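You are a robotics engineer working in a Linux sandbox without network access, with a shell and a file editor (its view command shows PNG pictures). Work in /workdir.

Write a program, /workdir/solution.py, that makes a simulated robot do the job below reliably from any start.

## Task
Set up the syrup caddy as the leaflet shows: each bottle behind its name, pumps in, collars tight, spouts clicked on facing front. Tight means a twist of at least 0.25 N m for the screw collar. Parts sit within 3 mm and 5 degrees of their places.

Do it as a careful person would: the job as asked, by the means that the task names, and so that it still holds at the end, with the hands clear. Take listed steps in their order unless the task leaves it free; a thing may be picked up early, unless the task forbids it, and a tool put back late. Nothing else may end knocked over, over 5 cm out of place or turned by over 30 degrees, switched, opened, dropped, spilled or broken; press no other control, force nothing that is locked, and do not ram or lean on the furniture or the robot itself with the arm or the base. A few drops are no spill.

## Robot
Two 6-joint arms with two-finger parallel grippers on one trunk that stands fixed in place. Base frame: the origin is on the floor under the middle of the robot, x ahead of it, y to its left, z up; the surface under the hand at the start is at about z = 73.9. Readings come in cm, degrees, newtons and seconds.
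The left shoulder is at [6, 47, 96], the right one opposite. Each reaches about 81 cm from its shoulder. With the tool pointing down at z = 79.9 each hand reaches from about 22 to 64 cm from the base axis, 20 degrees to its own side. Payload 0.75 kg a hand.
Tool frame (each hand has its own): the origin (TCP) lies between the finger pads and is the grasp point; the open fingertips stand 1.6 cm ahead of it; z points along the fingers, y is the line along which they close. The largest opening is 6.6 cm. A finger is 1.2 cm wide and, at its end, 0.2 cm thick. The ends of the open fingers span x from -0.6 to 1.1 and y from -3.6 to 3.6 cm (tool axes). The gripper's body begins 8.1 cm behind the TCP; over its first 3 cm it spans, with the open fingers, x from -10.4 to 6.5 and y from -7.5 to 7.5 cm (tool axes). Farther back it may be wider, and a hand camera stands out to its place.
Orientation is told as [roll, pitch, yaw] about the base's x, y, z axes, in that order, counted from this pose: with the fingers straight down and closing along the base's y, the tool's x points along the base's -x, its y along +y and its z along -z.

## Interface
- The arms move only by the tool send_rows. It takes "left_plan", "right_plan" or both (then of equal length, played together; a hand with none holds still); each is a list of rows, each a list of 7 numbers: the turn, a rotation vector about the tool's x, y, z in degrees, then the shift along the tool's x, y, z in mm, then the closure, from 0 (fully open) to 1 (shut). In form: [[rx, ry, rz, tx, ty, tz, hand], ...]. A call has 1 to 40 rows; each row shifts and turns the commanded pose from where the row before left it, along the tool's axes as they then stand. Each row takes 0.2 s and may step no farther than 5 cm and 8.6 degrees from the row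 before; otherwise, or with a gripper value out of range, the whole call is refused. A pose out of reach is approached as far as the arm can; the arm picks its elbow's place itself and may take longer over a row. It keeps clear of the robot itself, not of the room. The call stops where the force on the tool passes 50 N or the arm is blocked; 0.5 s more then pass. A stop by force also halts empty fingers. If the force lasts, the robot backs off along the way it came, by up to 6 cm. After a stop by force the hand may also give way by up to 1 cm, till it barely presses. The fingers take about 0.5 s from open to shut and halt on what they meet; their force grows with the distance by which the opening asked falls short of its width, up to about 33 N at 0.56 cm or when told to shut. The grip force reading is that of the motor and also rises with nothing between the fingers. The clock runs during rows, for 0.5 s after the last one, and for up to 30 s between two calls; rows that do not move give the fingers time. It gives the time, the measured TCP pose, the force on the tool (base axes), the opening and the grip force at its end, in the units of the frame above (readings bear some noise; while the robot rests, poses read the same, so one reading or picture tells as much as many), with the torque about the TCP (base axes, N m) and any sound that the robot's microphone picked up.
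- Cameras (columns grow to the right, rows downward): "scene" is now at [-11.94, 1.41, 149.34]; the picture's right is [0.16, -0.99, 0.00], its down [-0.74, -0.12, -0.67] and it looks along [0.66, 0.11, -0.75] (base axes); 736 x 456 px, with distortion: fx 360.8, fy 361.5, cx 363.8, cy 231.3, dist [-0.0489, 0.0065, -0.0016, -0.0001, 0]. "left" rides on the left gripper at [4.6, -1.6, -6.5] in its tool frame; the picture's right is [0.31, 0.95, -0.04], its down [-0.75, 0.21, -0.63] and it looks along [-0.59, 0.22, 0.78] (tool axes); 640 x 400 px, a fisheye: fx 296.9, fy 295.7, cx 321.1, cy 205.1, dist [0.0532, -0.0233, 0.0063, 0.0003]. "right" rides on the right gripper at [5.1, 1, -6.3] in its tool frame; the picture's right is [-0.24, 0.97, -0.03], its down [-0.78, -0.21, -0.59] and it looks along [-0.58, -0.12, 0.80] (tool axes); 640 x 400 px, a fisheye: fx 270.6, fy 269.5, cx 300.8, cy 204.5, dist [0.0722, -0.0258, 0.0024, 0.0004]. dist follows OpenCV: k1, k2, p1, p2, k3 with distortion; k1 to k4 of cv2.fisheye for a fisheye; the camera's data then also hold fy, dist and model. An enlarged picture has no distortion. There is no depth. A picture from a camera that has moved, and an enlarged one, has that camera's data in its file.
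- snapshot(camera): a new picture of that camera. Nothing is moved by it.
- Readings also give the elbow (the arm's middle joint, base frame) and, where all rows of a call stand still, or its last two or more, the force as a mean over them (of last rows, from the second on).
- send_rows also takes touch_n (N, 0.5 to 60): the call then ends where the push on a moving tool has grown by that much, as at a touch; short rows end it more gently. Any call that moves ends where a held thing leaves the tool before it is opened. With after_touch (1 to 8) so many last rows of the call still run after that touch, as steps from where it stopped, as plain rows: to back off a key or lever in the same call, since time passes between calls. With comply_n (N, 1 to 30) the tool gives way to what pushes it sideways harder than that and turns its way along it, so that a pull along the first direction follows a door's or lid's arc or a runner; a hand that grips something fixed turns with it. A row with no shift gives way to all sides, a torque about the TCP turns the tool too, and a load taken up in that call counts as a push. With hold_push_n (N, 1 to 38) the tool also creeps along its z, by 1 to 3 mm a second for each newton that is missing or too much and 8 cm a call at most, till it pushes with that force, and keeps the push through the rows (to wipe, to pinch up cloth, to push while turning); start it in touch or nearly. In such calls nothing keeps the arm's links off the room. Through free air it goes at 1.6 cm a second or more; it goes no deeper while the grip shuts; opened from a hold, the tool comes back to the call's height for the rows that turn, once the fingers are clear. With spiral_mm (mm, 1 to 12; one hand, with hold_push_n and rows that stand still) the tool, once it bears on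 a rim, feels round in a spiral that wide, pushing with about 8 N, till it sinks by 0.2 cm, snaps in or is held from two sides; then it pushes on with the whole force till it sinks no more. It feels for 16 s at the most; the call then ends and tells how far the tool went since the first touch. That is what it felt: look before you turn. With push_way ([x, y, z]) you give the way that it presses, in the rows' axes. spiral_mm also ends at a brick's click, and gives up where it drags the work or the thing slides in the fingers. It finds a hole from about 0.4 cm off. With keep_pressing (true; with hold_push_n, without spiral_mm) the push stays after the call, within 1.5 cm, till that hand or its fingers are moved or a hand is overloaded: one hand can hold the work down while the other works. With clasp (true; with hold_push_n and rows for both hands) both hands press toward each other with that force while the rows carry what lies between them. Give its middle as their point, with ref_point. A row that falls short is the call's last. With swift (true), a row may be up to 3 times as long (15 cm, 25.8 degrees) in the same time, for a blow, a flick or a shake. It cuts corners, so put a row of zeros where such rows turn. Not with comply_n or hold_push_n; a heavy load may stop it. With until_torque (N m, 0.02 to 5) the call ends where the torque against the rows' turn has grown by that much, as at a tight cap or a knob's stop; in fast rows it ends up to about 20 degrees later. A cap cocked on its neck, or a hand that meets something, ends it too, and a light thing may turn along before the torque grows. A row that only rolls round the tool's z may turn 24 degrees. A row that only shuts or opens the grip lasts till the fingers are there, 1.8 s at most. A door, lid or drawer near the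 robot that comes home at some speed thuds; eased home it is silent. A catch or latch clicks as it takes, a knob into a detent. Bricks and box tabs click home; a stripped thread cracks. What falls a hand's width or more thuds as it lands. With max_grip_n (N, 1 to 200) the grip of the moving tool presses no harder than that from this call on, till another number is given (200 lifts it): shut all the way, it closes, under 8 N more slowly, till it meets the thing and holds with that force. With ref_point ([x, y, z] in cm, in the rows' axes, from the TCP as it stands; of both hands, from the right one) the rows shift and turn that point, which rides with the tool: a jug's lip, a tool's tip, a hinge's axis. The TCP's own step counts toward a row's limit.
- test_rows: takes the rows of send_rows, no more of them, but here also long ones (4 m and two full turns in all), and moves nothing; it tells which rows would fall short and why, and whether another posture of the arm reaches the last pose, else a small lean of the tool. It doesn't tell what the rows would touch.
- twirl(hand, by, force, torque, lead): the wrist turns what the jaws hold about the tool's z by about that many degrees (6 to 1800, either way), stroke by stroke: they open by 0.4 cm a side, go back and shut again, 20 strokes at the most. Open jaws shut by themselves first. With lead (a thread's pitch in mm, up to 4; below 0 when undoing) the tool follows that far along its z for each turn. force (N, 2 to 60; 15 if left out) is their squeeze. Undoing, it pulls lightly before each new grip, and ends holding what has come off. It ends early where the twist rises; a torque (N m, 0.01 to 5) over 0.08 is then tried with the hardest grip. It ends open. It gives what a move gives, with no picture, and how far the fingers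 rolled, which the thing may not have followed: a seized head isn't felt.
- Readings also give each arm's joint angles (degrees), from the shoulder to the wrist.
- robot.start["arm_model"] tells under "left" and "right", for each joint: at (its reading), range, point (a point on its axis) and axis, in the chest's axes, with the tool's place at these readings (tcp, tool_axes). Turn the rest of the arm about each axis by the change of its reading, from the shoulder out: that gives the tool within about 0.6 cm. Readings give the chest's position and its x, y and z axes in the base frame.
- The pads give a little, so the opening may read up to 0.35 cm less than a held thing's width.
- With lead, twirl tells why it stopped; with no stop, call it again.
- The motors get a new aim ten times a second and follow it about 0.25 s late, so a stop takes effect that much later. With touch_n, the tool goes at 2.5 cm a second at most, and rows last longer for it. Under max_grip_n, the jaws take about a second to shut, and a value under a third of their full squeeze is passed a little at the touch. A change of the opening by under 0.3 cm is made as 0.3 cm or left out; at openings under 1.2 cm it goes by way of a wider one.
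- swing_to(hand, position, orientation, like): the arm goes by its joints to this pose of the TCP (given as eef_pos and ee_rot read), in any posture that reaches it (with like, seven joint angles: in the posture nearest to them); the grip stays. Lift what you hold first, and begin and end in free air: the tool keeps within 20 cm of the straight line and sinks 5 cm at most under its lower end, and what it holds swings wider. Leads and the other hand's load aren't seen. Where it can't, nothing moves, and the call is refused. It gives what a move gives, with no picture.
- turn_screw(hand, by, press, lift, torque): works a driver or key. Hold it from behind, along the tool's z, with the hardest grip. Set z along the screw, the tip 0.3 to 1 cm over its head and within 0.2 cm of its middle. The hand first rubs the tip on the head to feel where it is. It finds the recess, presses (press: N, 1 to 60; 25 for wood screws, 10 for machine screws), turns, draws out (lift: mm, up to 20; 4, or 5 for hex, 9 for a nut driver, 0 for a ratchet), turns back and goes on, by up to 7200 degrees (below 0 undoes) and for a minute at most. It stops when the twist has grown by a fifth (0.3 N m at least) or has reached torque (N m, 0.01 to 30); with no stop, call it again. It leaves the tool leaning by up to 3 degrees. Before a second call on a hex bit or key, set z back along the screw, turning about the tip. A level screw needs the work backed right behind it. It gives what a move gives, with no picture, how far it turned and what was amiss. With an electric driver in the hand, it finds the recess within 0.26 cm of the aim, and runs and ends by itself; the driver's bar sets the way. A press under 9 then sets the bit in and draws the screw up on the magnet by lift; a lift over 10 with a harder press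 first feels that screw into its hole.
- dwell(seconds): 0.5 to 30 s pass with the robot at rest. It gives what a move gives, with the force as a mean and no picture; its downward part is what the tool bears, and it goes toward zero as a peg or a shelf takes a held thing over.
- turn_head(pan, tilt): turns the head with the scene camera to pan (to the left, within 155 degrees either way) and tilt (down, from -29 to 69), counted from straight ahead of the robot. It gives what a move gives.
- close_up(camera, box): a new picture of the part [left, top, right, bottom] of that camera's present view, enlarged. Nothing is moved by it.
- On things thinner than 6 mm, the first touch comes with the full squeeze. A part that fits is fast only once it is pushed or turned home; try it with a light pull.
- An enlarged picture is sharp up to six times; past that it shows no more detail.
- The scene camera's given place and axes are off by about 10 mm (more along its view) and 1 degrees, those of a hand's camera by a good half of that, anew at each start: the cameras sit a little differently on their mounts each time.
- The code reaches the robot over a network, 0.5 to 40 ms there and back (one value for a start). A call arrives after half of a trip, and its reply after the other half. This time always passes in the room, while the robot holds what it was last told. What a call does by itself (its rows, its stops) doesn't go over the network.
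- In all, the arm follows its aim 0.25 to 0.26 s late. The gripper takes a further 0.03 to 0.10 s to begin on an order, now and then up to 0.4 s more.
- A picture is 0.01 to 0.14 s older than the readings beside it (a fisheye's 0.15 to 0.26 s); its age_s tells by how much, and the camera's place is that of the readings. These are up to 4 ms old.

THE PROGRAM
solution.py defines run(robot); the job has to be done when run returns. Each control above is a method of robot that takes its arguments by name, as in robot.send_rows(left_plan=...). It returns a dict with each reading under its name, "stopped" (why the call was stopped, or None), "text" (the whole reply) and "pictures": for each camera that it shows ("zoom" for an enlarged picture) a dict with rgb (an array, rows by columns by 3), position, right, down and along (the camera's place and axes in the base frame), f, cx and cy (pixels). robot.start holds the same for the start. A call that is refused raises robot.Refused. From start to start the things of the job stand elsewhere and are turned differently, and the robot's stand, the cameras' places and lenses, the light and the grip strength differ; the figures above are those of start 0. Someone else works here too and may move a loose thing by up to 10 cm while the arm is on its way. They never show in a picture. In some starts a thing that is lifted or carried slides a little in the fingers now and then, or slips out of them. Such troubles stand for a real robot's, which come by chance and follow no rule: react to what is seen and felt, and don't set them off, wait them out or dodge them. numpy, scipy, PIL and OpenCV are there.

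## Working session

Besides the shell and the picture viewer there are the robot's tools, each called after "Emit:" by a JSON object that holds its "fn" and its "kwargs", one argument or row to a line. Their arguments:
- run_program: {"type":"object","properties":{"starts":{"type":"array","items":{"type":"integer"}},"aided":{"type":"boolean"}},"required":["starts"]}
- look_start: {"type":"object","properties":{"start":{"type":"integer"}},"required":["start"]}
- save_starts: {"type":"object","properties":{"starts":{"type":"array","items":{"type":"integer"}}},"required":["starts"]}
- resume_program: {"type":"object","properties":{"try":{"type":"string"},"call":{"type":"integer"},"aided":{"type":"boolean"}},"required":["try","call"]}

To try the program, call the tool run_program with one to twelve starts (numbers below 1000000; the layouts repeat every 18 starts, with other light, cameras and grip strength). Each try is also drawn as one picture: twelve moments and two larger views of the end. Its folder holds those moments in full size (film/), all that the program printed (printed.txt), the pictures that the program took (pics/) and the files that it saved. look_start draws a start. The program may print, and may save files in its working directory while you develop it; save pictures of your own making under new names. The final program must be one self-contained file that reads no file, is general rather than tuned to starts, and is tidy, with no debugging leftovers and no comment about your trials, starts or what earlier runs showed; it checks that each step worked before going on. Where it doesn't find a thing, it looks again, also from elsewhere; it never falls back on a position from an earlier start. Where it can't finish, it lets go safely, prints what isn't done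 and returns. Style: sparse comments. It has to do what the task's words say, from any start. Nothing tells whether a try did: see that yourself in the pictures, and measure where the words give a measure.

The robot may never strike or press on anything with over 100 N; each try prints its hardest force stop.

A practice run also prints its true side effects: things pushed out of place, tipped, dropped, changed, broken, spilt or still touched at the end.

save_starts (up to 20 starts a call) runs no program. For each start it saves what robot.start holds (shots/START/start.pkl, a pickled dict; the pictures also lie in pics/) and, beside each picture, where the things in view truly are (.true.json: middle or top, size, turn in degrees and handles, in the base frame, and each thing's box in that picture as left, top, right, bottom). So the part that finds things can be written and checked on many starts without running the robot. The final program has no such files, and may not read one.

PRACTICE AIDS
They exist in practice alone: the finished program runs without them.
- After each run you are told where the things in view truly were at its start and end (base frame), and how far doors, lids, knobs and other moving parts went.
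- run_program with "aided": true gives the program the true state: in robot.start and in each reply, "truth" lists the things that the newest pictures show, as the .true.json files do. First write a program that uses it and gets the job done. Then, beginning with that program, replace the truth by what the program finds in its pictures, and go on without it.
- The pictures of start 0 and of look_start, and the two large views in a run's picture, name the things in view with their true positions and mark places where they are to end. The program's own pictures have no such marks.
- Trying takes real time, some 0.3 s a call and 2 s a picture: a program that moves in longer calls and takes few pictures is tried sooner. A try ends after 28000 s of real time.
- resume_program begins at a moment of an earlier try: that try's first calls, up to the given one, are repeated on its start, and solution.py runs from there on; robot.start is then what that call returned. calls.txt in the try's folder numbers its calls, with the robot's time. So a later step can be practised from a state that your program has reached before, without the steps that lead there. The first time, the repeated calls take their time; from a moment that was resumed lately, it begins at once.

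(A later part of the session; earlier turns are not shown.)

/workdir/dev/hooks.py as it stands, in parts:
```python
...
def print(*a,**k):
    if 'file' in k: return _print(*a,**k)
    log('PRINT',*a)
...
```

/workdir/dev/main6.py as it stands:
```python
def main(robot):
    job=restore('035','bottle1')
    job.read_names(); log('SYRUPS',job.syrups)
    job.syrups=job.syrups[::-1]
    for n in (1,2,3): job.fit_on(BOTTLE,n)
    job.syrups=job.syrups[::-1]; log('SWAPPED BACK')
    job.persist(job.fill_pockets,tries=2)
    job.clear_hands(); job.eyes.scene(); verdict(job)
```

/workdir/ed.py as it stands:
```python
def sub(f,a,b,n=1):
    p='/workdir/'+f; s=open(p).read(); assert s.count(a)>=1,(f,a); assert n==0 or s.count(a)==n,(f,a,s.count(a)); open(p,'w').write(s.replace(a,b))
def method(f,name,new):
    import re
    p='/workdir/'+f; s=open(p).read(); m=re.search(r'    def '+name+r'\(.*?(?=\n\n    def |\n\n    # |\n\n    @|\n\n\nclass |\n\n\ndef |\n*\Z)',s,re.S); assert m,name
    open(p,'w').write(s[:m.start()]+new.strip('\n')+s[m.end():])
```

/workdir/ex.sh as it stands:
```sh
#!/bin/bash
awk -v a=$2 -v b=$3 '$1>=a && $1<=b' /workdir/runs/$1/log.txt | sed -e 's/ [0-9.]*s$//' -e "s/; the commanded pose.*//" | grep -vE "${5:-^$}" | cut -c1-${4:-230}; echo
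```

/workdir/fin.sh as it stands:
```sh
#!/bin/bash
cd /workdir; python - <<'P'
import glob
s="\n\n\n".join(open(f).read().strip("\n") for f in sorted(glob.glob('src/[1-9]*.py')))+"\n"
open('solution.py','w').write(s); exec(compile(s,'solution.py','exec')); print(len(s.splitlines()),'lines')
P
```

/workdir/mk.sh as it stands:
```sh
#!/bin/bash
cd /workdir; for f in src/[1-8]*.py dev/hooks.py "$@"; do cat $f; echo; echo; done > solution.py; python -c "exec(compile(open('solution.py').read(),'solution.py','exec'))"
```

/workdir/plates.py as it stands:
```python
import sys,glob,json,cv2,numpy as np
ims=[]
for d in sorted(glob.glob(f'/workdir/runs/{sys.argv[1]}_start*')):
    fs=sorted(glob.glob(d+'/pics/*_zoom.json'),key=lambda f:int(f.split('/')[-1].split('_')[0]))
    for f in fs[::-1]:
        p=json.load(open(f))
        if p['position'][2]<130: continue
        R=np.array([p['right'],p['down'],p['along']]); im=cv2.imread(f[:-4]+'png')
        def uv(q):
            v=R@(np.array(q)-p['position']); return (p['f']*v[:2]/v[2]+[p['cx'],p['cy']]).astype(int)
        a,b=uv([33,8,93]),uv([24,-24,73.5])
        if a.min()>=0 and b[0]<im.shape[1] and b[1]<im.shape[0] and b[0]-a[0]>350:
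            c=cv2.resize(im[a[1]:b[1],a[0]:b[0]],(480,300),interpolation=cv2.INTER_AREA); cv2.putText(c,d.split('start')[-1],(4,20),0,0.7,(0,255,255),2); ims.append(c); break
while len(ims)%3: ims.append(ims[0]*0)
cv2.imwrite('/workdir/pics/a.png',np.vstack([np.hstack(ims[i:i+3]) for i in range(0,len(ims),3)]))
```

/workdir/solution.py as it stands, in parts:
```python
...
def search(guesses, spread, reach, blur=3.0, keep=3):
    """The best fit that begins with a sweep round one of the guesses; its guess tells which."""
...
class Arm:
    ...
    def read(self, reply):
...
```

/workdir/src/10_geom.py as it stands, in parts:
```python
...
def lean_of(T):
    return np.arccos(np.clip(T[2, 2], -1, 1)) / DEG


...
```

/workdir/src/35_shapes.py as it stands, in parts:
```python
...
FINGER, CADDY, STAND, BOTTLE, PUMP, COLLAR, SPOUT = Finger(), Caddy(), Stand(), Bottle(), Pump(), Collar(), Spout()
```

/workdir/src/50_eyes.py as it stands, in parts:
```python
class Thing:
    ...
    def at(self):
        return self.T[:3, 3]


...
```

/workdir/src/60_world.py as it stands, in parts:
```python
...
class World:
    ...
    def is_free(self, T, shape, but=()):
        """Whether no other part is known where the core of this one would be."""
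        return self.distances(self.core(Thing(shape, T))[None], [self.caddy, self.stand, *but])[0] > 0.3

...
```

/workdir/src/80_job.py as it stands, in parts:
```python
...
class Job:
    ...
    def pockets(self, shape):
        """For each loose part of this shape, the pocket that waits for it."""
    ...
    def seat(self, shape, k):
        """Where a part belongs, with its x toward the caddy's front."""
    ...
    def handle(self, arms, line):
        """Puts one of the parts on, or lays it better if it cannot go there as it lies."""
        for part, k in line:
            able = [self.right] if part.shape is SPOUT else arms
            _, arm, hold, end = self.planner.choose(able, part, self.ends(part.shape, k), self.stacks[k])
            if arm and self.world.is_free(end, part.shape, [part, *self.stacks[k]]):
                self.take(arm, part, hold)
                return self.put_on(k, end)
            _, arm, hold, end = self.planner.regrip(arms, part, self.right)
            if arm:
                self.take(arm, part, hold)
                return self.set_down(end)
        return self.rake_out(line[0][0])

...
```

```bash
cd /workdir && cat > t.py <<'E'
from ed import *
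f='src/80_job.py'
sub(f,"            if arm and self.world.is_free(end, part.shape, [part, *self.stacks[k]]):","            if arm and not self.blocked(part, k):")
method(f,'line_up','''
    def blocked(self, part, k):
        return not self.world.is_free(self.seat(part.shape, k), part.shape, [part, *self.stacks[k]])

    def line_up(self, shape):
        """Loose parts with their pockets, the near and upright first; the leftmost pocket's bottle would be in the others' way."""
        def place(part, k):
            return self.blocked(part, k), part.at[0] + 10 * (lean_of(part.T) > 30) + 15 * (shape is BOTTLE and k == 2)

        return sorted(self.pockets(shape).items(), key=lambda pair: place(*pair))
''')
E
python t.py; python - <<'E'
import pickle,numpy as np
v=np.sort([o[3][3] for o in pickle.load(open('/tmp/col.pkl','rb'))]); print(v[(v>35)&(v<100)].round())
E
cat >> dev/main6.py <<'E'
_persist=Job.persist
def persist(self,action,*a,tries=8): return _persist(self,action,*a,tries=min(tries,2))
Job.persist=persist
E
./mk.sh dev/main6.py
```

```text
[ 36.  36.  36.  36.  36.  39.  39.  39.  39.  39.  41.  41.  42.  42.
  43.  43.  43.  43.  58.  60.  67.  67.  73.  74.  74.  74.  75.  76.
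  77.  77.  77.  78.  83.  83.  83.  83.  83.  84.  84.  84.  84.  84.
  86.  86.  87.  87.  88.  88.  88.  88.  89.  89.  89.  89.  89.  89.
  89.  89.  90.  91.  92.  92.  93.  93.  94.  94.  94.  94.  95.  95.
  95.  96.  97.  97.  97.  97.  97.  98.  98.  98.  99.  99.  99.  99.
  99. 100. 100. 100.]
```

Emit:
{"fn": "resume_program", "kwargs": {
  "try": "035_start230",
  "call": 140,
  "aided": true
}}

```text
start 230: the program ran to its end; ended at 623 s after 295 calls; force stops 0; side effects: none; picture: runs/044_start230/film.png
truly, at the start (base frame, cm): syrup caddy middle [52.0, -11.3, 76.9], turned -86.0 degrees; palm sugar syrup bottle middle [50.2, 25.4, 80.9], turned 78.0 degrees; syrup pump middle [61.3, -34.8, 82.4], turned 63.0 degrees; melon syrup bottle middle [51.0, 17.8, 80.9], turned -46.0 degrees; syrup pump middle [59.6, -40.5, 82.4], turned 80.0 degrees; rose syrup bottle middle [51.3, 9.1, 80.9], turned 177.0 degrees; syrup pump middle [57.9, -46.2, 82.4], turned -126.0 degrees; screw collar middle [56.7, -32.8, 76.0], turned -32.0 degrees; pump spout middle [49.6, -32.7, 76.5], turned 75.0 degrees; screw collar middle [52.7, -40.8, 76.0], turned 129.0 degrees; pump spout middle [47.0, -37.5, 76.5], turned -159.0 degrees; screw collar middle [52.4, -46.0, 76.0], turned 120.0 degrees; pump spout middle [44.4, -44.0, 76.5], turned 71.0 degrees; pump stand middle [53.3, -38.6, 79.9], turned -107.0 degrees; bottle board middle [50.1, 16.6, 75.0], turned -88.0 degrees
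truly, at the end (base frame, cm): syrup caddy middle [31.7, -7.9, 76.9], turned -90.0 degrees; palm sugar syrup bottle middle [31.7, -0.2, 81.1], turned 90.0 degrees; syrup pump middle [61.3, -34.8, 82.4], turned 63.0 degrees; melon syrup bottle middle [31.7, -7.9, 81.1], turned -91.0 degrees; syrup pump middle [59.6, -40.5, 82.4], turned 80.0 degrees; rose syrup bottle middle [31.8, -15.7, 81.1], turned 178.0 degrees; syrup pump middle [57.9, -46.2, 82.4], turned -126.0 degrees; screw collar middle [56.7, -32.8, 76.0], turned -32.0 degrees; pump spout middle [49.6, -32.7, 76.5], turned 75.0 degrees; screw collar middle [52.7, -40.8, 76.0], turned 129.0 degrees; pump spout middle [47.0, -37.5, 76.5], turned -159.0 degrees; screw collar middle [52.4, -46.0, 76.0], turned 120.0 degrees; pump spout middle [44.4, -44.0, 76.5], turned 71.0 degrees; napkin middle [47.3, 42.4, 76.3], its own corners [[47.5, 40.6, 74.4], [51.9, 33.4, 75.5], [49.6, 31.7, 74.4], [36.3, 50.4, 74.5]], 31% lying open; pump stand middle [53.3, -38.6, 79.9], turned -107.0 degrees
```

```bash
cd /workdir && grep -E "SWAPPED|PRINT|PUT_ON|SET_DOWN|VERDICT|Trace|END" runs/044_start230/log.txt | cut -c1-150 | sed 's/ [0-9.]*s$//' | tr '\n' ';'
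```

```text
166 SET_DOWN;204 PUT_ON 0;241 PUT_ON 1;277 PUT_ON 2;293 SWAPPED BACK;300 PRINT fill_pockets: a bottle stands behind a wrong name;322 SET_DOWN;360 PUT_ON 2;409 PUT_ON 0;435 VERDICT [31.7 -7.9 74.4] yaw 0.0 lean 0.0 bottle rose(0.1 -0.0 z1.01 y-2 t0) melo(0.0 0.0 z1.01 y-1 t0) palm(0.0 -0.1 z1.01 y0 t0) | p pump (26.2 ;435 END real 451.01 cpu 49.3;
```

```bash
cd /workdir && ls -d runs/*_start5; head -c 1200 runs/015_start5/printed.txt; head -5 runs/015_start5/calls.txt; head -8 runs/015_start5/log.txt | cut -c1-200; python - <<'E'
import cv2,glob,numpy as np
ims=[cv2.resize(cv2.imread(sorted(glob.glob(d+'/film/*.png'))[0]),(400,250)) for d in sorted(glob.glob('runs/*_start5'))]
while len(ims)%3: ims.append(ims[0]*0)
cv2.imwrite('pics/a.png',np.vstack([np.hstack(ims[i:i+3]) for i in range(0,len(ims),3)]))
E
```

```text
runs/007_start5
runs/015_start5
runs/017_start5
1 5.4 s send_rows
2 6.2 s swing_to
3 9.3 s send_rows
4 10.1 s swing_to
5 11.4 s turn_head
7 jaws 4.6 4.6 0.0s
9 jaws 4.6 4.6 0.0s
10 FETCH_CADDY
11 scan caddy 0 of 1 rests 1 pic 11 1.5s
12 scan caddy 0 of 1 rests 1 pic 12 1.0s
14 confirm caddy True [39.6 -56.5 74.37] yaw -28.0 lean 0.8 | true [42.2 -55.4 73.9] yaw -26 tilt 0 14 0.1s
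14 scan caddy 1 of 1 rests 1 pic 13 1.4s
15 see new_stance caddy 1 [15] sc 0.79 seen 1.00 x [0.01 -0.02 -0.03] [-0. 0.1 -0.1] [39.61 -56.52 74.34] yaw -28.0 lean 0.9 | true [42.2 -55.4 73.9] yaw -26 tilt 0 0.3s
```

View /workdir/pics/a.png

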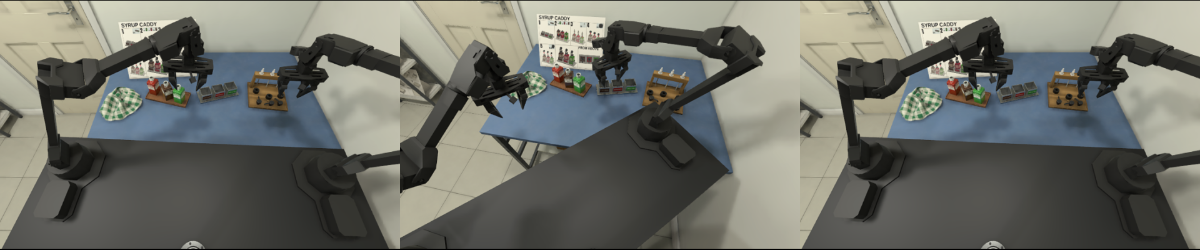

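```bash
cd /workdir && ./fin.sh && cp solution.py old/final_045.py && python - <<'E'
import ast,re,collections
s=open('solution.py').read(); t=ast.parse(s)
words=collections.Counter(re.findall(r'\w+',s))
print('unused defs',[n.name for n in ast.walk(t) if isinstance(n,(ast.FunctionDef,ast.ClassDef)) and words[n.name]<2])
print('once-only names',sorted({n.id for n in ast.walk(t) if isinstance(n,ast.Name) and isinstance(n.ctx,ast.Store) and words[n.id]<2}))
print('once-only attrs',sorted({n.attr for n in ast.walk(t) if isinstance(n,ast.Attribute) and isinstance(n.ctx,ast.Store) and words[n.attr]<2}))
print('longest',max(map(len,s.splitlines())), [l for l in s.splitlines() if re.search(r'open\(|pickle|truth|print\(',l)])
E
head -22 solution.py; tail -10 solution.py
```

```text
2204 lines
unused defs ['run']
once-only names []
once-only attrs []
longest 141 ['                print(f"{action.__name__}: {trouble}")', '        print(f"Cannot go on: {trouble}")', '    print("Not done: " + ", ".join(job.undone()) if job.undone() else "The caddy is set up.")']
import functools
import itertools

import cv2
import numpy as np
from scipy.optimize import least_squares
from scipy.spatial import ConvexHull
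from scipy.spatial.transform import Rotation

DEG = np.pi / 180
UP = np.array([0.0, 0.0, 1.0])
DOWN_TOOL = np.diag([-1.0, 1.0, -1.0])


def turn(v):
    return cv2.Rodrigues(np.array(v, float))[0]


def turn_of(R):
    return Rotation.from_matrix(R).as_rotvec()



def run(robot):
    job = Job(robot)
    try:
        job.work()
    except Trouble as trouble:
        print(f"Cannot go on: {trouble}")
    finally:
        job.clear_hands()
    print("Not done: " + ", ".join(job.undone()) if job.undone() else "The caddy is set up.")
```

Emit:
{"fn": "run_program", "kwargs": {
  "starts": [312,313,314,315,316,317,318,319,320,321,322,323]
}}

```text
start 312: the program ran to its end; ended at 1414 s after 918 calls; force stops 0; side effects: none; picture: runs/045_start312/film.png
truly, at the start (base frame, cm): syrup caddy middle [56.1, -9.1, 77.4], turned -72.0 degrees; palm sugar syrup bottle middle [52.9, 10.4, 81.6], turned -51.0 degrees; syrup pump middle [59.7, -28.3, 83.1], turned -44.0 degrees; rose syrup bottle middle [49.2, 25.9, 81.6], turned -124.0 degrees; syrup pump middle [61.4, -34.2, 83.1], turned -172.0 degrees; melon syrup bottle middle [50.8, 18.2, 81.6], turned -147.0 degrees; syrup pump middle [63.2, -40.2, 83.1], turned -47.0 degrees; screw collar middle [54.1, -27.7, 76.5], turned 46.0 degrees; pump spout middle [47.2, -31.9, 76.9], turned 94.0 degrees; screw collar middle [56.0, -34.9, 76.5], turned 76.0 degrees; pump spout middle [47.7, -38.7, 76.9], turned -136.0 degrees; screw collar middle [56.4, -43.0, 76.5], turned 146.0 degrees; pump spout middle [49.7, -45.7, 76.9], turned 141.0 degrees; bottle board middle [50.8, 18.2, 75.4], turned -78.0 degrees; pump stand middle [54.9, -36.1, 80.6], turned -74.0 degrees
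truly, at the end (base frame, cm): syrup caddy middle [30.2, -7.4, 77.4], turned -89.0 degrees; palm sugar syrup bottle middle [30.0, 0.6, 81.8], turned -90.0 degrees; syrup pump middle [30.0, 0.6, 84.5], turned -10.0 degrees; rose syrup bottle middle [30.2, -7.4, 81.8], turned 178.0 degrees; syrup pump middle [30.2, -7.4, 84.5], turned -139.0 degrees; melon syrup bottle middle [30.3, -15.4, 81.8], turned 178.0 degrees; syrup pump middle [30.2, -15.4, 84.5], turned 9.0 degrees; screw collar middle [30.0, 0.6, 87.4], turned 172.0 degrees; pump spout middle [28.4, 0.5, 91.6], turned -88.0 degrees; screw collar middle [30.2, -7.4, 87.4], turned 176.0 degrees; pump spout middle [28.7, -15.5, 91.6], turned -89.0 degrees; screw collar middle [30.3, -15.4, 87.4], turned -130.0 degrees; pump spout middle [28.7, -7.4, 91.6], turned -90.0 degrees; napkin middle [49.3, 45.0, 76.7], its own corners [[49.5, 43.2, 74.8], [53.7, 35.9, 75.9], [51.4, 34.3, 74.8], [38.5, 53.3, 74.8]], 31% lying open; pump stand middle [54.9, -36.1, 80.6], turned -74.0 degrees
The caddy is set up.

start 313: the program ran to its end; ended at 1519 s after 965 calls; force stops 0; side effects: none; picture: runs/045_start313/film.png
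truly, at the start (base frame, cm): syrup caddy middle [52.7, -6.4, 76.1], turned -79.0 degrees; palm sugar syrup bottle middle [49.3, 13.6, 80.2], turned 67.0 degrees; syrup pump middle [62.8, -26.6, 81.6], turned 136.0 degrees; melon syrup bottle middle [49.8, 21.8, 80.2], turned -15.0 degrees; syrup pump middle [62.7, -32.6, 81.6], turned -4.0 degrees; rose syrup bottle middle [53.2, 27.8, 80.2], turned -15.0 degrees; syrup pump middle [62.6, -38.6, 81.6], turned 41.0 degrees; screw collar middle [56.7, -26.6, 75.2], turned -142.0 degrees; pump spout middle [50.2, -26.5, 75.7], turned 90.0 degrees; screw collar middle [58.0, -31.1, 75.2], turned 123.0 degrees; pump spout middle [47.8, -32.2, 75.7], turned -3.0 degrees; screw collar middle [56.6, -36.8, 75.2], turned 31.0 degrees; pump spout middle [47.6, -38.2, 75.7], turned -75.0 degrees; pump stand middle [56.1, -32.6, 79.2], turned -91.0 degrees; bottle board middle [50.3, 20.8, 74.2], turned -115.0 degrees
truly, at the end (base frame, cm): syrup caddy middle [29.7, -7.3, 76.1], turned -88.0 degrees; palm sugar syrup bottle middle [29.5, 0.5, 80.4], turned 1.0 degrees; syrup pump middle [30.0, -15.2, 83.0], turned 175.0 degrees; melon syrup bottle middle [29.6, -7.4, 80.4], turned -88.0 degrees; syrup pump middle [29.6, -7.4, 83.0], turned 41.0 degrees; rose syrup bottle middle [29.9, -15.1, 80.4], turned -89.0 degrees; syrup pump middle [29.4, 0.5, 83.0], turned 108.0 degrees; screw collar middle [29.6, -7.4, 85.8], turned -59.0 degrees; pump spout middle [28.1, -7.5, 89.9], turned -87.0 degrees; screw collar middle [29.9, -15.1, 85.8], turned -157.0 degrees; pump spout middle [27.9, 0.4, 89.9], turned -88.0 degrees; screw collar middle [29.5, 0.5, 85.8], turned 55.0 degrees; pump spout middle [28.5, -15.2, 89.9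], turned -88.0 degrees; napkin middle [46.7, 48.5, 75.5], its own corners [[47.0, 46.7, 73.6], [51.6, 39.7, 74.7], [49.4, 37.9, 73.6], [35.5, 56.2, 73.6]], 31% lying open
fetch_caddy: the fingers missed the caddy
The caddy is set up.

start 314: the program ran to its end; ended at 1408 s after 886 calls; force stops 0; side effects: none; picture: runs/045_start314/film.png
truly, at the start (base frame, cm): syrup caddy middle [58.8, -5.4, 76.3], turned -90.0 degrees; palm sugar syrup bottle middle [56.2, 24.3, 80.4], turned 105.0 degrees; syrup pump middle [63.8, -24.7, 81.8], turned 104.0 degrees; rose syrup bottle middle [55.3, 31.9, 80.4], turned -157.0 degrees; syrup pump middle [63.7, -30.5, 81.8], turned 161.0 degrees; melon syrup bottle middle [53.1, 16.0, 80.4], turned 168.0 degrees; syrup pump middle [63.6, -36.4, 81.8], turned -95.0 degrees; screw collar middle [55.2, -23.3, 75.5], turned 113.0 degrees; pump spout middle [49.9, -25.1, 76.0], turned 145.0 degrees; screw collar middle [57.9, -29.4, 75.5], turned 72.0 degrees; pump spout middle [51.4, -30.3, 76.0], turned -43.0 degrees; screw collar middle [55.9, -34.7, 75.5], turned -33.0 degrees; pump spout middle [50.5, -36.8, 76.0], turned 8.0 degrees; pump stand middle [57.3, -30.4, 79.4], turned -91.0 degrees; bottle board middle [54.9, 24.7, 74.5], turned -100.0 degrees
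truly, at the end (base frame, cm): syrup caddy middle [30.6, -7.9, 76.3], turned -92.0 degrees; palm sugar syrup bottle middle [30.8, -0.4, 80.5], turned 87.0 degrees; rose syrup bottle middle [30.6, -8.0, 80.5], turned 178.0 degrees; syrup pump middle [30.5, -8.0, 83.1], turned -167.0 degrees; melon syrup bottle middle [30.3, -15.6, 80.5], turned 88.0 degrees; syrup pump middle [30.9, -0.4, 83.1], turned -40.0 degrees; screw collar middle [30.8, -0.4, 85.8], turned -143.0 degrees; pump spout middle [29.4, -0.3, 89.8], turned -92.0 degrees; screw collar middle [30.3, -15.6, 85.8], turned -166.0 degrees; pump spout middle [28.8, -15.6, 89.8], turned -92.0 degrees; screw collar middle [30.6, -8.0, 85.8], turned 77.0 degrees; pump spout middle [29.1, -7.9, 89.8], turned -91.0 degrees; napkin middle [48.7, 50.0, 75.9], its own corners [[49.0, 48.2, 74.0], [53.6, 41.1, 75.0], [51.4, 39.4, 74.0], [37.5, 57.7, 74.0]], 31% lying open
add_part: the left arm was stopped: stopped in row 7 (left hand): the held thing left the tool; the commanded pose is now the measured one
The caddy is set up.

start 315: the program ran to its end; ended at 1452 s after 921 calls; force stops 0; side effects: none; picture: runs/045_start315/film.png
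truly, at the start (base frame, cm): syrup caddy middle [52.7, -10.5, 75.8], turned -82.0 degrees; rose syrup bottle middle [56.9, 10.6, 80.2], turned -94.0 degrees; syrup pump middle [58.9, -30.3, 81.8], turned -156.0 degrees; melon syrup bottle middle [57.3, 25.7, 80.5], turned -75.0 degrees; syrup pump middle [59.8, -36.7, 81.8], turned 140.0 degrees; palm sugar syrup bottle middle [58.0, 18.0, 80.2], turned 71.0 degrees; syrup pump middle [60.7, -43.0, 81.8], turned 54.0 degrees; screw collar middle [52.4, -31.3, 74.9], turned 111.0 degrees; pump spout middle [44.7, -32.3, 75.4], turned 93.0 degrees; screw collar middle [53.5, -36.4, 74.9], turned 148.0 degrees; pump spout middle [44.7, -38.2, 75.4], turned -159.0 degrees; screw collar middle [52.9, -46.3, 74.9], turned 155.0 degrees; pump spout middle [46.7, -44.3, 75.4], turned 111.0 degrees; pump stand middle [52.8, -37.7, 79.1], turned -82.0 degrees; bottle board middle [57.2, 17.2, 73.8], turned -99.0 degrees
truly, at the end (base frame, cm): syrup caddy middle [30.4, -7.5, 75.8], turned -90.0 degrees; rose syrup bottle middle [30.3, 0.8, 80.4], turned -90.0 degrees; syrup pump middle [30.4, 0.8, 83.3], turned -112.0 degrees; melon syrup bottle middle [30.5, -7.4, 80.4], turned -90.0 degrees; syrup pump middle [30.4, -7.5, 83.3], turned 179.0 degrees; palm sugar syrup bottle middle [30.4, -15.8, 80.4], turned 2.0 degrees; syrup pump middle [30.5, -15.8, 83.3], turned 123.0 degrees; screw collar middle [30.3, 0.8, 86.2], turned 176.0 degrees; pump spout middle [28.8, 0.8, 90.6], turned -88.0 degrees; screw collar middle [30.4, -15.8, 86.2], turned -163.0 degrees; pump spout middle [28.8, -15.8, 90.6], turned -90.0 degrees; screw collar middle [30.5, -7.4, 86.2], turned -120.0 degrees; pump spout middle [28.8,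 -7.4, 90.6], turned -92.0 degrees; napkin middle [52.8, 42.8, 75.1], its own corners [[52.9, 41.0, 73.2], [56.7, 33.5, 74.2], [54.3, 32.0, 73.2], [42.5, 51.7, 73.2]], 31% lying open; pump stand middle [52.8, -37.7, 79.1], turned -82.0 degrees
The caddy is set up.

start 316: the program ran to its end; ended at 1461 s after 945 calls; force stops 0; side effects: none; picture: runs/045_start316/film.png
truly, at the start (base frame, cm): syrup caddy middle [50.3, -5.0, 76.2], turned -64.0 degrees; rose syrup bottle middle [53.2, 30.3, 80.3], turned 28.0 degrees; syrup pump middle [60.1, -25.2, 81.8], turned -130.0 degrees; melon syrup bottle middle [53.5, 22.4, 80.3], turned 100.0 degrees; syrup pump middle [61.7, -31.0, 81.8], turned -81.0 degrees; palm sugar syrup bottle middle [51.1, 15.8, 80.3], turned -102.0 degrees; syrup pump middle [63.2, -36.9, 81.8], turned 51.0 degrees; screw collar middle [53.7, -25.1, 75.3], turned -60.0 degrees; pump spout middle [47.8, -28.4, 75.8], turned 105.0 degrees; screw collar middle [57.0, -30.0, 75.3], turned -12.0 degrees; pump spout middle [47.1, -34.5, 75.8], turned 30.0 degrees; screw collar middle [58.2, -37.7, 75.3], turned -114.0 degrees; pump spout middle [51.9, -39.7, 75.8], turned 131.0 degrees; pump stand middle [55.2, -32.7, 79.3], turned -75.0 degrees; bottle board middle [52.1, 23.0, 74.3], turned -98.0 degrees
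truly, at the end (base frame, cm): syrup caddy middle [31.1, -7.5, 76.2], turned -89.0 degrees; rose syrup bottle middle [31.0, 0.4, 80.5], turned -1.0 degrees; syrup pump middle [31.0, 0.4, 83.2], turned -101.0 degrees; melon syrup bottle middle [31.1, -7.5, 80.5], turned 88.0 degrees; syrup pump middle [31.1, -7.5, 83.2], turned -42.0 degrees; palm sugar syrup bottle middle [31.1, -15.5, 80.5], turned 180.0 degrees; syrup pump middle [31.1, -15.4, 83.2], turned 86.0 degrees; screw collar middle [31.0, 0.4, 86.0], turned -53.0 degrees; pump spout middle [29.6, -7.5, 90.2], turned -90.0 degrees; screw collar middle [31.1, -7.5, 86.0], turned 7.0 degrees; pump spout middle [29.5, 0.3, 90.2], turned -89.0 degrees; screw collar middle [31.1, -15.5, 86.0], turned -109.0 degrees; pump spout middle [29.6, -15.4, 90.2], turned -90.0 degrees; napkin middle [48.5, 48.2, 75.6], its own corners [[48.8, 46.4, 73.7], [53.0, 39.1, 74.7], [50.7, 37.5, 73.7], [37.6, 56.4, 73.7]], 31% lying open
The caddy is set up.

start 317: the program ran to its end; ended at 1398 s after 904 calls; force stops 0; side effects: none; picture: runs/045_start317/film.png
truly, at the start (base frame, cm): syrup caddy middle [52.2, -1.1, 77.2], turned -98.0 degrees; rose syrup bottle middle [55.4, 20.2, 81.5], turned 127.0 degrees; syrup pump middle [59.4, -22.1, 83.2], turned -123.0 degrees; melon syrup bottle middle [51.0, 26.2, 81.5], turned -159.0 degrees; syrup pump middle [61.1, -28.3, 83.2], turned -43.0 degrees; palm sugar syrup bottle middle [49.0, 33.9, 81.5], turned 175.0 degrees; syrup pump middle [62.8, -34.5, 83.2], turned 51.0 degrees; screw collar middle [53.4, -25.2, 76.3], turned -172.0 degrees; pump spout middle [45.3, -25.5, 76.8], turned 97.0 degrees; screw collar middle [54.7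, -31.6, 76.3], turned 85.0 degrees; pump spout middle [47.3, -31.0, 76.8], turned -128.0 degrees; screw collar middle [58.4, -35.9, 76.3], turned -51.0 degrees; pump spout middle [50.2, -36.6, 76.8], turned 102.0 degrees; bottle board middle [51.9, 26.9, 75.1], turned -74.0 degrees; pump stand middle [54.3, -30.2, 80.5], turned -75.0 degrees
truly, at the end (base frame, cm): syrup caddy middle [29.5, -7.1, 77.2], turned -91.0 degrees; rose syrup bottle middle [29.5, 1.2, 81.8], turned 89.0 degrees; syrup pump middle [29.6, 1.2, 84.6], turned -86.0 degrees; melon syrup bottle middle [29.5, -7.0, 81.8], turned 178.0 degrees; syrup pump middle [29.5, -7.0, 84.6], turned -6.0 degrees; palm sugar syrup bottle middle [29.4, -15.4, 81.8], turned 88.0 degrees; syrup pump middle [29.4, -15.5, 84.6], turned 87.0 degrees; screw collar middle [29.5, 1.2, 87.6], turned -126.0 degrees; pump spout middle [28.0, 1.2, 92.0], turned -90.0 degrees; screw collar middle [29.5, -7.0, 87.6], turned 165.0 degrees; pump spout middle [27.9, -7.0, 92.0], turned -90.0 degrees; screw collar middle [29.4, -15.4, 87.6], turned 7.0 degrees; pump spout middle [27.8, -15.4, 92.0], turned -91.0 degrees; napkin middle [45.8, 51.7, 76.5], its own corners [[46.1, 49.9, 74.6], [50.5, 42.7, 75.6], [48.2, 41.0, 74.6], [34.8, 59.7, 74.6]], 31% lying open
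The caddy is set up.

start 318: the program ran to its end; ended at 6314 s after 3147 calls; force stops 0; side effects: none; picture: runs/045_start318/film.png
truly, at the start (base frame, cm): syrup caddy middle [53.5, -2.8, 77.1], turned -88.0 degrees; palm sugar syrup bottle middle [52.5, 25.5, 81.0], turned 106.0 degrees; syrup pump middle [65.2, -23.3, 82.4], turned -116.0 degrees; melon syrup bottle middle [49.5, 30.9, 81.0], turned 15.0 degrees; syrup pump middle [64.4, -29.0, 82.4], turned 19.0 degrees; rose syrup bottle middle [52.3, 16.9, 81.0], turned -146.0 degrees; syrup pump middle [63.5, -34.6, 82.4], turned -85.0 degrees; screw collar middle [60.0, -21.6, 76.3], turned 113.0 degrees; pump spout middle [53.1, -18.6, 76.7], turned 155.0 degrees; screw collar middle [58.5, -26.8, 76.3], turned -41.0 degrees; pump spout middle [52.2, -26.2, 76.7], turned 74.0 degrees; screw collar middle [57.6, -34.6, 76.3], turned 123.0 degrees; pump spout middle [52.5, -31.4, 76.7], turned 90.0 degrees; bottle board middle [51.6, 25.2, 75.3], turned -75.0 degrees; pump stand middle [58.2, -28.0, 80.1], turned -99.0 degrees
truly, at the end (base frame, cm): syrup caddy middle [30.8, -7.8, 77.1], turned -90.0 degrees; palm sugar syrup bottle middle [52.5, 25.5, 81.0], turned 106.0 degrees; syrup pump middle [65.2, -23.3, 82.4], turned -116.0 degrees; melon syrup bottle middle [43.3, 2.9, 77.1], turned 180.0 degrees; syrup pump middle [64.4, -29.0, 82.4], turned 19.0 degrees; rose syrup bottle middle [38.1, 19.6, 80.2], turned -121.0 degrees; syrup pump middle [63.5, -34.6, 82.4], turned -85.0 degrees; screw collar middle [60.0, -21.6, 76.3], turned 113.0 degrees; pump spout middle [53.1, -18.6, 76.7], turned 155.0 degrees; screw collar middle [58.5, -26.8, 76.3],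 turned -41.0 degrees; pump spout middle [52.2, -26.2, 76.7], turned 74.0 degrees; screw collar middle [57.6, -34.6, 76.3], turned 123.0 degrees; pump spout middle [52.5, -31.4, 76.7], turned 90.0 degrees; napkin middle [45.9, 51.2, 76.7], its own corners [[46.2, 49.4, 74.8], [51.0, 42.5, 75.8], [48.8, 40.6, 74.8], [34.4, 58.6, 74.8]], 31% lying open
add_part: the left arm was stopped: stopped in row 13 (left hand): the held thing left the tool; the commanded pose is now the measured one
add_part: no bottle has come onto its seat
add_part: the left arm was stopped: stopped in row 6 (left hand): the held thing left the tool; the commanded pose is now the measured one
add_part: no bottle has come onto its seat
add_part: no bottle has come onto its seat
add_part: no bottle has come onto its seat
add_part: no bottle has come onto its seat
add_part: no bottle has come onto its seat
fill_pockets: no bottle has come onto its seat
add_part: no bottle has come onto its seat
add_part: no bottle has come onto its seat
add_part: no bottle has come onto its seat
add_part: the left arm was stopped: stopped in row 5 (left hand): the held thing left the tool; the commanded pose is now the measured one
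add_part: no bottle has come onto its seat
add_part: no bottle has come onto its seat
add_part: the left arm was stopped: stopped in row 5 (left hand): the held thing left the tool; the commanded pose is now the measured one
add_part: the left arm was stopped: stopped in row 5 (left hand): the held thing left the tool; the commanded pose is now the measured one
fill_pockets: the left arm was stopped: stopped in row 5 (left hand): the held thing left the tool; the commanded pose is now the measured one
Cannot go on: the left arm was stopped: stopped in row 5 (left hand): the held thing left the tool; the commanded pose is now the measured one
Not done: 3 bottles not behind their names, 3 pumps not in, 3 collars not tight, 3 spouts not clicked on facing front

start 319: the program ran to its end; ended at 1380 s after 891 calls; force stops 0; side effects: none; picture: runs/045_start319/film.png
truly, at the start (base frame, cm): syrup caddy middle [52.1, -4.2, 77.3], turned -97.0 degrees; rose syrup bottle middle [54.6, 16.7, 81.3], turned 101.0 degrees; syrup pump middle [64.4, -24.9, 82.8], turned 65.0 degrees; palm sugar syrup bottle middle [50.8, 24.1, 81.3], turned -117.0 degrees; syrup pump middle [63.9, -30.9, 82.8], turned -143.0 degrees; melon syrup bottle middle [50.4, 32.2, 81.3], turned -114.0 degrees; syrup pump middle [63.4, -36.8, 82.8], turned 49.0 degrees; screw collar middle [59.5, -24.5, 76.4], turned 21.0 degrees; pump spout middle [51.2, -25.2, 76.9], turned 94.0 degrees; screw collar middle [57.9, -29.2, 76.4], turned 130.0 degrees; pump spout middle [51.4, -29.9, 76.9], turned 124.0 degrees; screw collar middle [57.8, -35.4, 76.4], turned 119.0 degrees; pump spout middle [48.3, -36.2, 76.9], turned -133.0 degrees; bottle board middle [52.6,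 24.0, 75.4], turned -80.0 degrees; pump stand middle [57.4, -30.4, 80.4], turned -95.0 degrees
truly, at the end (base frame, cm): syrup caddy middle [29.6, -7.4, 77.3], turned -90.0 degrees; rose syrup bottle middle [29.6, 0.3, 81.6], turned 89.0 degrees; palm sugar syrup bottle middle [29.5, -7.5, 81.6], turned 179.0 degrees; syrup pump middle [29.5, -7.4, 84.2], turned -106.0 degrees; melon syrup bottle middle [29.7, -15.1, 81.6], turned 179.0 degrees; syrup pump middle [29.6, 0.3, 84.2], turned 106.0 degrees; screw collar middle [29.7, -15.1, 87.0], turned 93.0 degrees; pump spout middle [28.0, -7.5, 91.0], turned -89.0 degrees; screw collar middle [29.6, 0.3, 87.0], turned 146.0 degrees; pump spout middle [28.1, -15.1, 91.0], turned -91.0 degrees; screw collar middle [29.5, -7.5, 87.0], turned -166.0 degrees; pump spout middle [28.1, 0.3, 91.0], turned -90.0 degrees; napkin middle [47.8, 50.7, 76.7], its own corners [[48.0, 48.9, 74.8], [52.6, 41.8, 75.9], [50.3, 40.1, 74.8], [36.6, 58.5, 74.9]], 31% lying open
The caddy is set up.

start 320: the program ran to its end; ended at 1525 s after 967 calls; force stops 0; side effects: none; picture: runs/045_start320/film.png
truly, at the start (base frame, cm): syrup caddy middle [52.0, -11.3, 76.9], turned -86.0 degrees; palm sugar syrup bottle middle [50.2, 25.4, 80.9], turned 78.0 degrees; syrup pump middle [61.3, -34.8, 82.4], turned 63.0 degrees; melon syrup bottle middle [51.0, 17.8, 80.9], turned -46.0 degrees; syrup pump middle [59.6, -40.5, 82.4], turned 80.0 degrees; rose syrup bottle middle [51.3, 9.1, 80.9], turned 177.0 degrees; syrup pump middle [57.9, -46.2, 82.4], turned -126.0 degrees; screw collar middle [56.7, -32.8, 76.0], turned -32.0 degrees; pump spout middle [49.6, -32.7, 76.5], turned 75.0 degrees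; screw collar middle [52.7, -40.8, 76.0], turned 129.0 degrees; pump spout middle [47.0, -37.5, 76.5], turned -159.0 degrees; screw collar middle [52.4, -46.0, 76.0], turned 120.0 degrees; pump spout middle [44.4, -44.0, 76.5], turned 71.0 degrees; bottle board middle [50.1, 16.6, 75.0], turned -88.0 degrees; pump stand middle [53.3, -38.6, 79.9], turned -107.0 degrees
truly, at the end (base frame, cm): syrup caddy middle [30.6, -7.8, 76.9], turned -89.0 degrees; palm sugar syrup bottle middle [30.5, -0.1, 81.1], turned 0.0 degrees; syrup pump middle [30.7, -15.5, 83.8], turned 96.0 degrees; melon syrup bottle middle [30.6, -7.8, 81.1], turned -91.0 degrees; syrup pump middle [30.6, -7.8, 83.8], turned 141.0 degrees; rose syrup bottle middle [30.7, -15.6, 81.1], turned 179.0 degrees; syrup pump middle [30.5, -0.1, 83.8], turned -68.0 degrees; screw collar middle [30.7, -15.6, 86.5], turned 13.0 degrees; pump spout middle [29.2, -15.6, 90.6], turned -88.0 degrees; screw collar middle [30.6, -7.8, 86.5], turned -163.0 degrees; pump spout middle [29.1, -7.8, 90.6], turned -90.0 degrees; screw collar middle [30.5, -0.1, 86.5], turned 147.0 degrees; pump spout middle [29.0, -0.2, 90.6], turned -88.0 degrees; napkin middle [47.3, 42.4, 76.3], its own corners [[47.5, 40.6, 74.4], [51.9, 33.4, 75.5], [49.6, 31.7, 74.4], [36.3, 50.4, 74.5]], 31% lying open; pump stand middle [53.4, -38.6, 79.9], turned -106.0 degrees
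The caddy is set up.

start 321: the program ran to its end; ended at 1432 s after 909 calls; force stops 0; side effects: none; picture: runs/045_start321/film.png
truly, at the start (base frame, cm): syrup caddy middle [56.7, -4.7, 77.3], turned -93.0 degrees; rose syrup bottle middle [53.8, 24.3, 81.6], turned -105.0 degrees; syrup pump middle [64.7, -24.6, 83.2], turned 168.0 degrees; melon syrup bottle middle [58.3, 31.0, 81.6], turned 171.0 degrees; syrup pump middle [64.8, -30.9, 83.2], turned 30.0 degrees; palm sugar syrup bottle middle [54.4, 16.5, 81.6], turned 173.0 degrees; syrup pump middle [64.9, -37.2, 83.2], turned 143.0 degrees; screw collar middle [58.4, -23.2, 76.4], turned -65.0 degrees; pump spout middle [51.8, -23.1, 76.9], turned 96.0 degrees; screw collar middle [56.2, -31.8, 76.4], turned 4.0 degrees; pump spout middle [49.7, -31.2, 76.9], turned -170.0 degrees; screw collar middle [58.9, -39.2, 76.4], turned -104.0 degrees; pump spout middle [50.9, -39.3, 76.9], turned 106.0 degrees; napkin middle [51.3, 49.3, 76.7], its own corners [[51.6, 47.5, 74.8], [55.9, 40.3, 75.8], [53.6, 38.6, 74.8], [40.3, 57.3, 74.8]], 31% lying open; pump stand middle [57.9, -31.0, 80.6], turned -89.0 degrees
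truly, at the end (base frame, cm): syrup caddy middle [31.3, -8.1, 77.3], turned -92.0 degrees; rose syrup bottle middle [31.6, 0.1, 81.9], turned 176.0 degrees; syrup pump middle [31.6, 0.1, 84.6], turned -139.0 degrees; melon syrup bottle middle [31.3, -8.1, 81.9], turned 86.0 degrees; syrup pump middle [31.1, -16.3, 84.6], turned 63.0 degrees; palm sugar syrup bottle middle [31.0, -16.2, 81.9], turned 177.0 degrees; syrup pump middle [31.3, -8.1, 84.6], turned 177.0 degrees; screw collar middle [31.3, -8.1, 87.6], turned 42.0 degrees; pump spout middle [29.5, -16.2, 91.8], turned -91.0 degrees; screw collar middle [31.6, 0.1, 87.6], turned 84.0 degrees; pump spout middle [29.8, -8.0, 91.8], turned -93.0 degrees; screw collar middle [31.0, -16.2, 87.6], turned -5.0 degrees; pump spout middle [30.0, 0.2, 91.8], turned -93.0 degrees; napkin middle [51.3, 49.3, 76.7], its own corners [[51.6, 47.5, 74.8], [55.9, 40.3, 75.8], [53.6, 38.6, 74.8], [40.3, 57.3, 74.8]], 31% lying open
add_part: the left arm was stopped: stopped in row 5 (left hand): the held thing left the tool; the commanded pose is now the measured one
The caddy is set up.

start 322: the program ran to its end; ended at 1446 s after 915 calls; force stops 0; side effects: none; picture: runs/045_start322/film.png
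truly, at the start (base frame, cm): syrup caddy middle [59.7, -6.2, 76.8], turned -80.0 degrees; palm sugar syrup bottle middle [51.4, 16.4, 80.9], turned 68.0 degrees; syrup pump middle [65.7, -27.6, 82.4], turned -99.0 degrees; melon syrup bottle middle [55.5, 29.5, 80.9], turned 110.0 degrees; syrup pump middle [64.9, -33.5, 82.4], turned -32.0 degrees; rose syrup bottle middle [52.6, 22.4, 80.9], turned 159.0 degrees; syrup pump middle [64.0, -39.5, 82.4], turned -166.0 degrees; screw collar middle [60.7, -26.4, 76.0], turned -118.0 degrees; pump spout middle [53.2, -25.7, 76.4], turned -102.0 degrees; screw collar middle [59.7, -32.1, 76.0], turned -4.0 degrees; pump spout middle [51.8, -30.6, 76.4], turned 7.0 degrees; screw collar middle [56.3, -38.5, 76.0], turned -158.0 degrees; pump spout middle [51.5, -38.6, 76.4], turned -153.0 degrees; pump stand middle [58.3, -32.6, 79.9], turned -98.0 degrees; bottle board middle [52.6, 22.4, 74.9], turned -112.0 degrees
truly, at the end (base frame, cm): syrup caddy middle [30.8, -8.0, 76.8], turned -91.0 degrees; palm sugar syrup bottle middle [30.9, -0.2, 81.1], turned -2.0 degrees; syrup pump middle [30.8, -15.7, 83.8], turned -56.0 degrees; melon syrup bottle middle [30.8, -8.0, 81.1], turned 88.0 degrees; syrup pump middle [30.8, -8.0, 83.8], turned 1.0 degrees; rose syrup bottle middle [30.8, -15.7, 81.1], turned 89.0 degrees; syrup pump middle [30.9, -0.1, 83.8], turned -108.0 degrees; screw collar middle [30.8, -15.7, 86.6], turned -113.0 degrees; pump spout middle [29.3, -15.7, 90.7], turned -91.0 degrees; screw collar middle [30.8, -8.0, 86.6], turned -2.0 degrees; pump spout middle [29.4, -0.1, 90.7], turned -90.0 degrees; screw collar middle [30.9, -0.2, 86.6], turned 148.0 degrees; pump spout middle [29.3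, -8.0, 90.7], turned -91.0 degrees; napkin middle [48.6, 47.4, 76.2], its own corners [[48.9, 45.6, 74.4], [53.6, 38.6, 75.4], [51.4, 36.8, 74.4], [37.2, 54.9, 74.4]], 31% lying open
The caddy is set up.

start 323: the program ran to its end; ended at 1396 s after 879 calls; force stops 0; side effects: none; picture: runs/045_start323/film.png
truly, at the start (base frame, cm): syrup caddy middle [55.7, -6.6, 76.2], turned -70.0 degrees; rose syrup bottle middle [53.9, 26.5, 80.2], turned -119.0 degrees; syrup pump middle [63.8, -26.0, 81.6], turned -13.0 degrees; palm sugar syrup bottle middle [51.2, 19.9, 80.2], turned 91.0 degrees; syrup pump middle [63.6, -31.8, 81.6], turned 144.0 degrees; melon syrup bottle middle [52.6, 13.7, 80.2], turned 6.0 degrees; syrup pump middle [63.3, -37.7, 81.6], turned 28.0 degrees; screw collar middle [58.8, -25.5, 75.4], turned -27.0 degrees; pump spout middle [51.6, -25.5, 75.8], turned 118.0 degrees; screw collar middle [56.4, -31.4, 75.4], turned 41.0 degrees; pump spout middle [52.2, -31.8, 75.8], turned 158.0 degrees; screw collar middle [56.6, -36.3, 75.4], turned -128.0 degrees; pump spout middle [50.8, -38.3, 75.8], turned 72.0 degrees; pump stand middle [57.1, -31.6, 79.2], turned -92.0 degrees; bottle board middle [53.5, 20.0, 74.4], turned -84.0 degrees
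truly, at the end (base frame, cm): syrup caddy middle [30.8, -7.7, 76.2], turned -90.0 degrees; rose syrup bottle middle [30.8, -0.1, 80.4], turned 179.0 degrees; syrup pump middle [30.9, -15.2, 82.9], turned 3.0 degrees; palm sugar syrup bottle middle [30.8, -7.7, 80.4], turned 89.0 degrees; syrup pump middle [30.8, -7.7, 82.9], turned -178.0 degrees; melon syrup bottle middle [30.9, -15.3, 80.4], turned -1.0 degrees; syrup pump middle [30.8, -0.1, 82.9], turned 74.0 degrees; screw collar middle [30.9, -15.3, 85.7], turned 77.0 degrees; pump spout middle [29.3, -7.7, 89.6], turned -90.0 degrees; screw collar middle [30.8, -0.1, 85.7], turned -139.0 degrees; pump spout middle [29.5, -15.3, 89.6], turned -89.0 degrees; screw collar middle [30.8, -7.7, 85.7], turned -2.0 degrees; pump spout middle [29.3, -0.1, 89.6], turned -88.0 degrees; napkin middle [50.4, 50.0, 75.7], its own corners [[50.6, 48.2, 73.8], [54.9, 41.0, 74.8], [52.6, 39.3, 73.8], [39.5, 58.2, 73.8]], 31% lying open
The caddy is set up.
```

```bash
cd /workdir && python plates.py 045 && python -c "
import cv2; a=cv2.imread('pics/a.png'); cv2.imwrite('pics/a.png',cv2.resize(a,None,fx=0.62,fy=0.62,interpolation=cv2.INTER_AREA))"
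```

```text
(no output)
```

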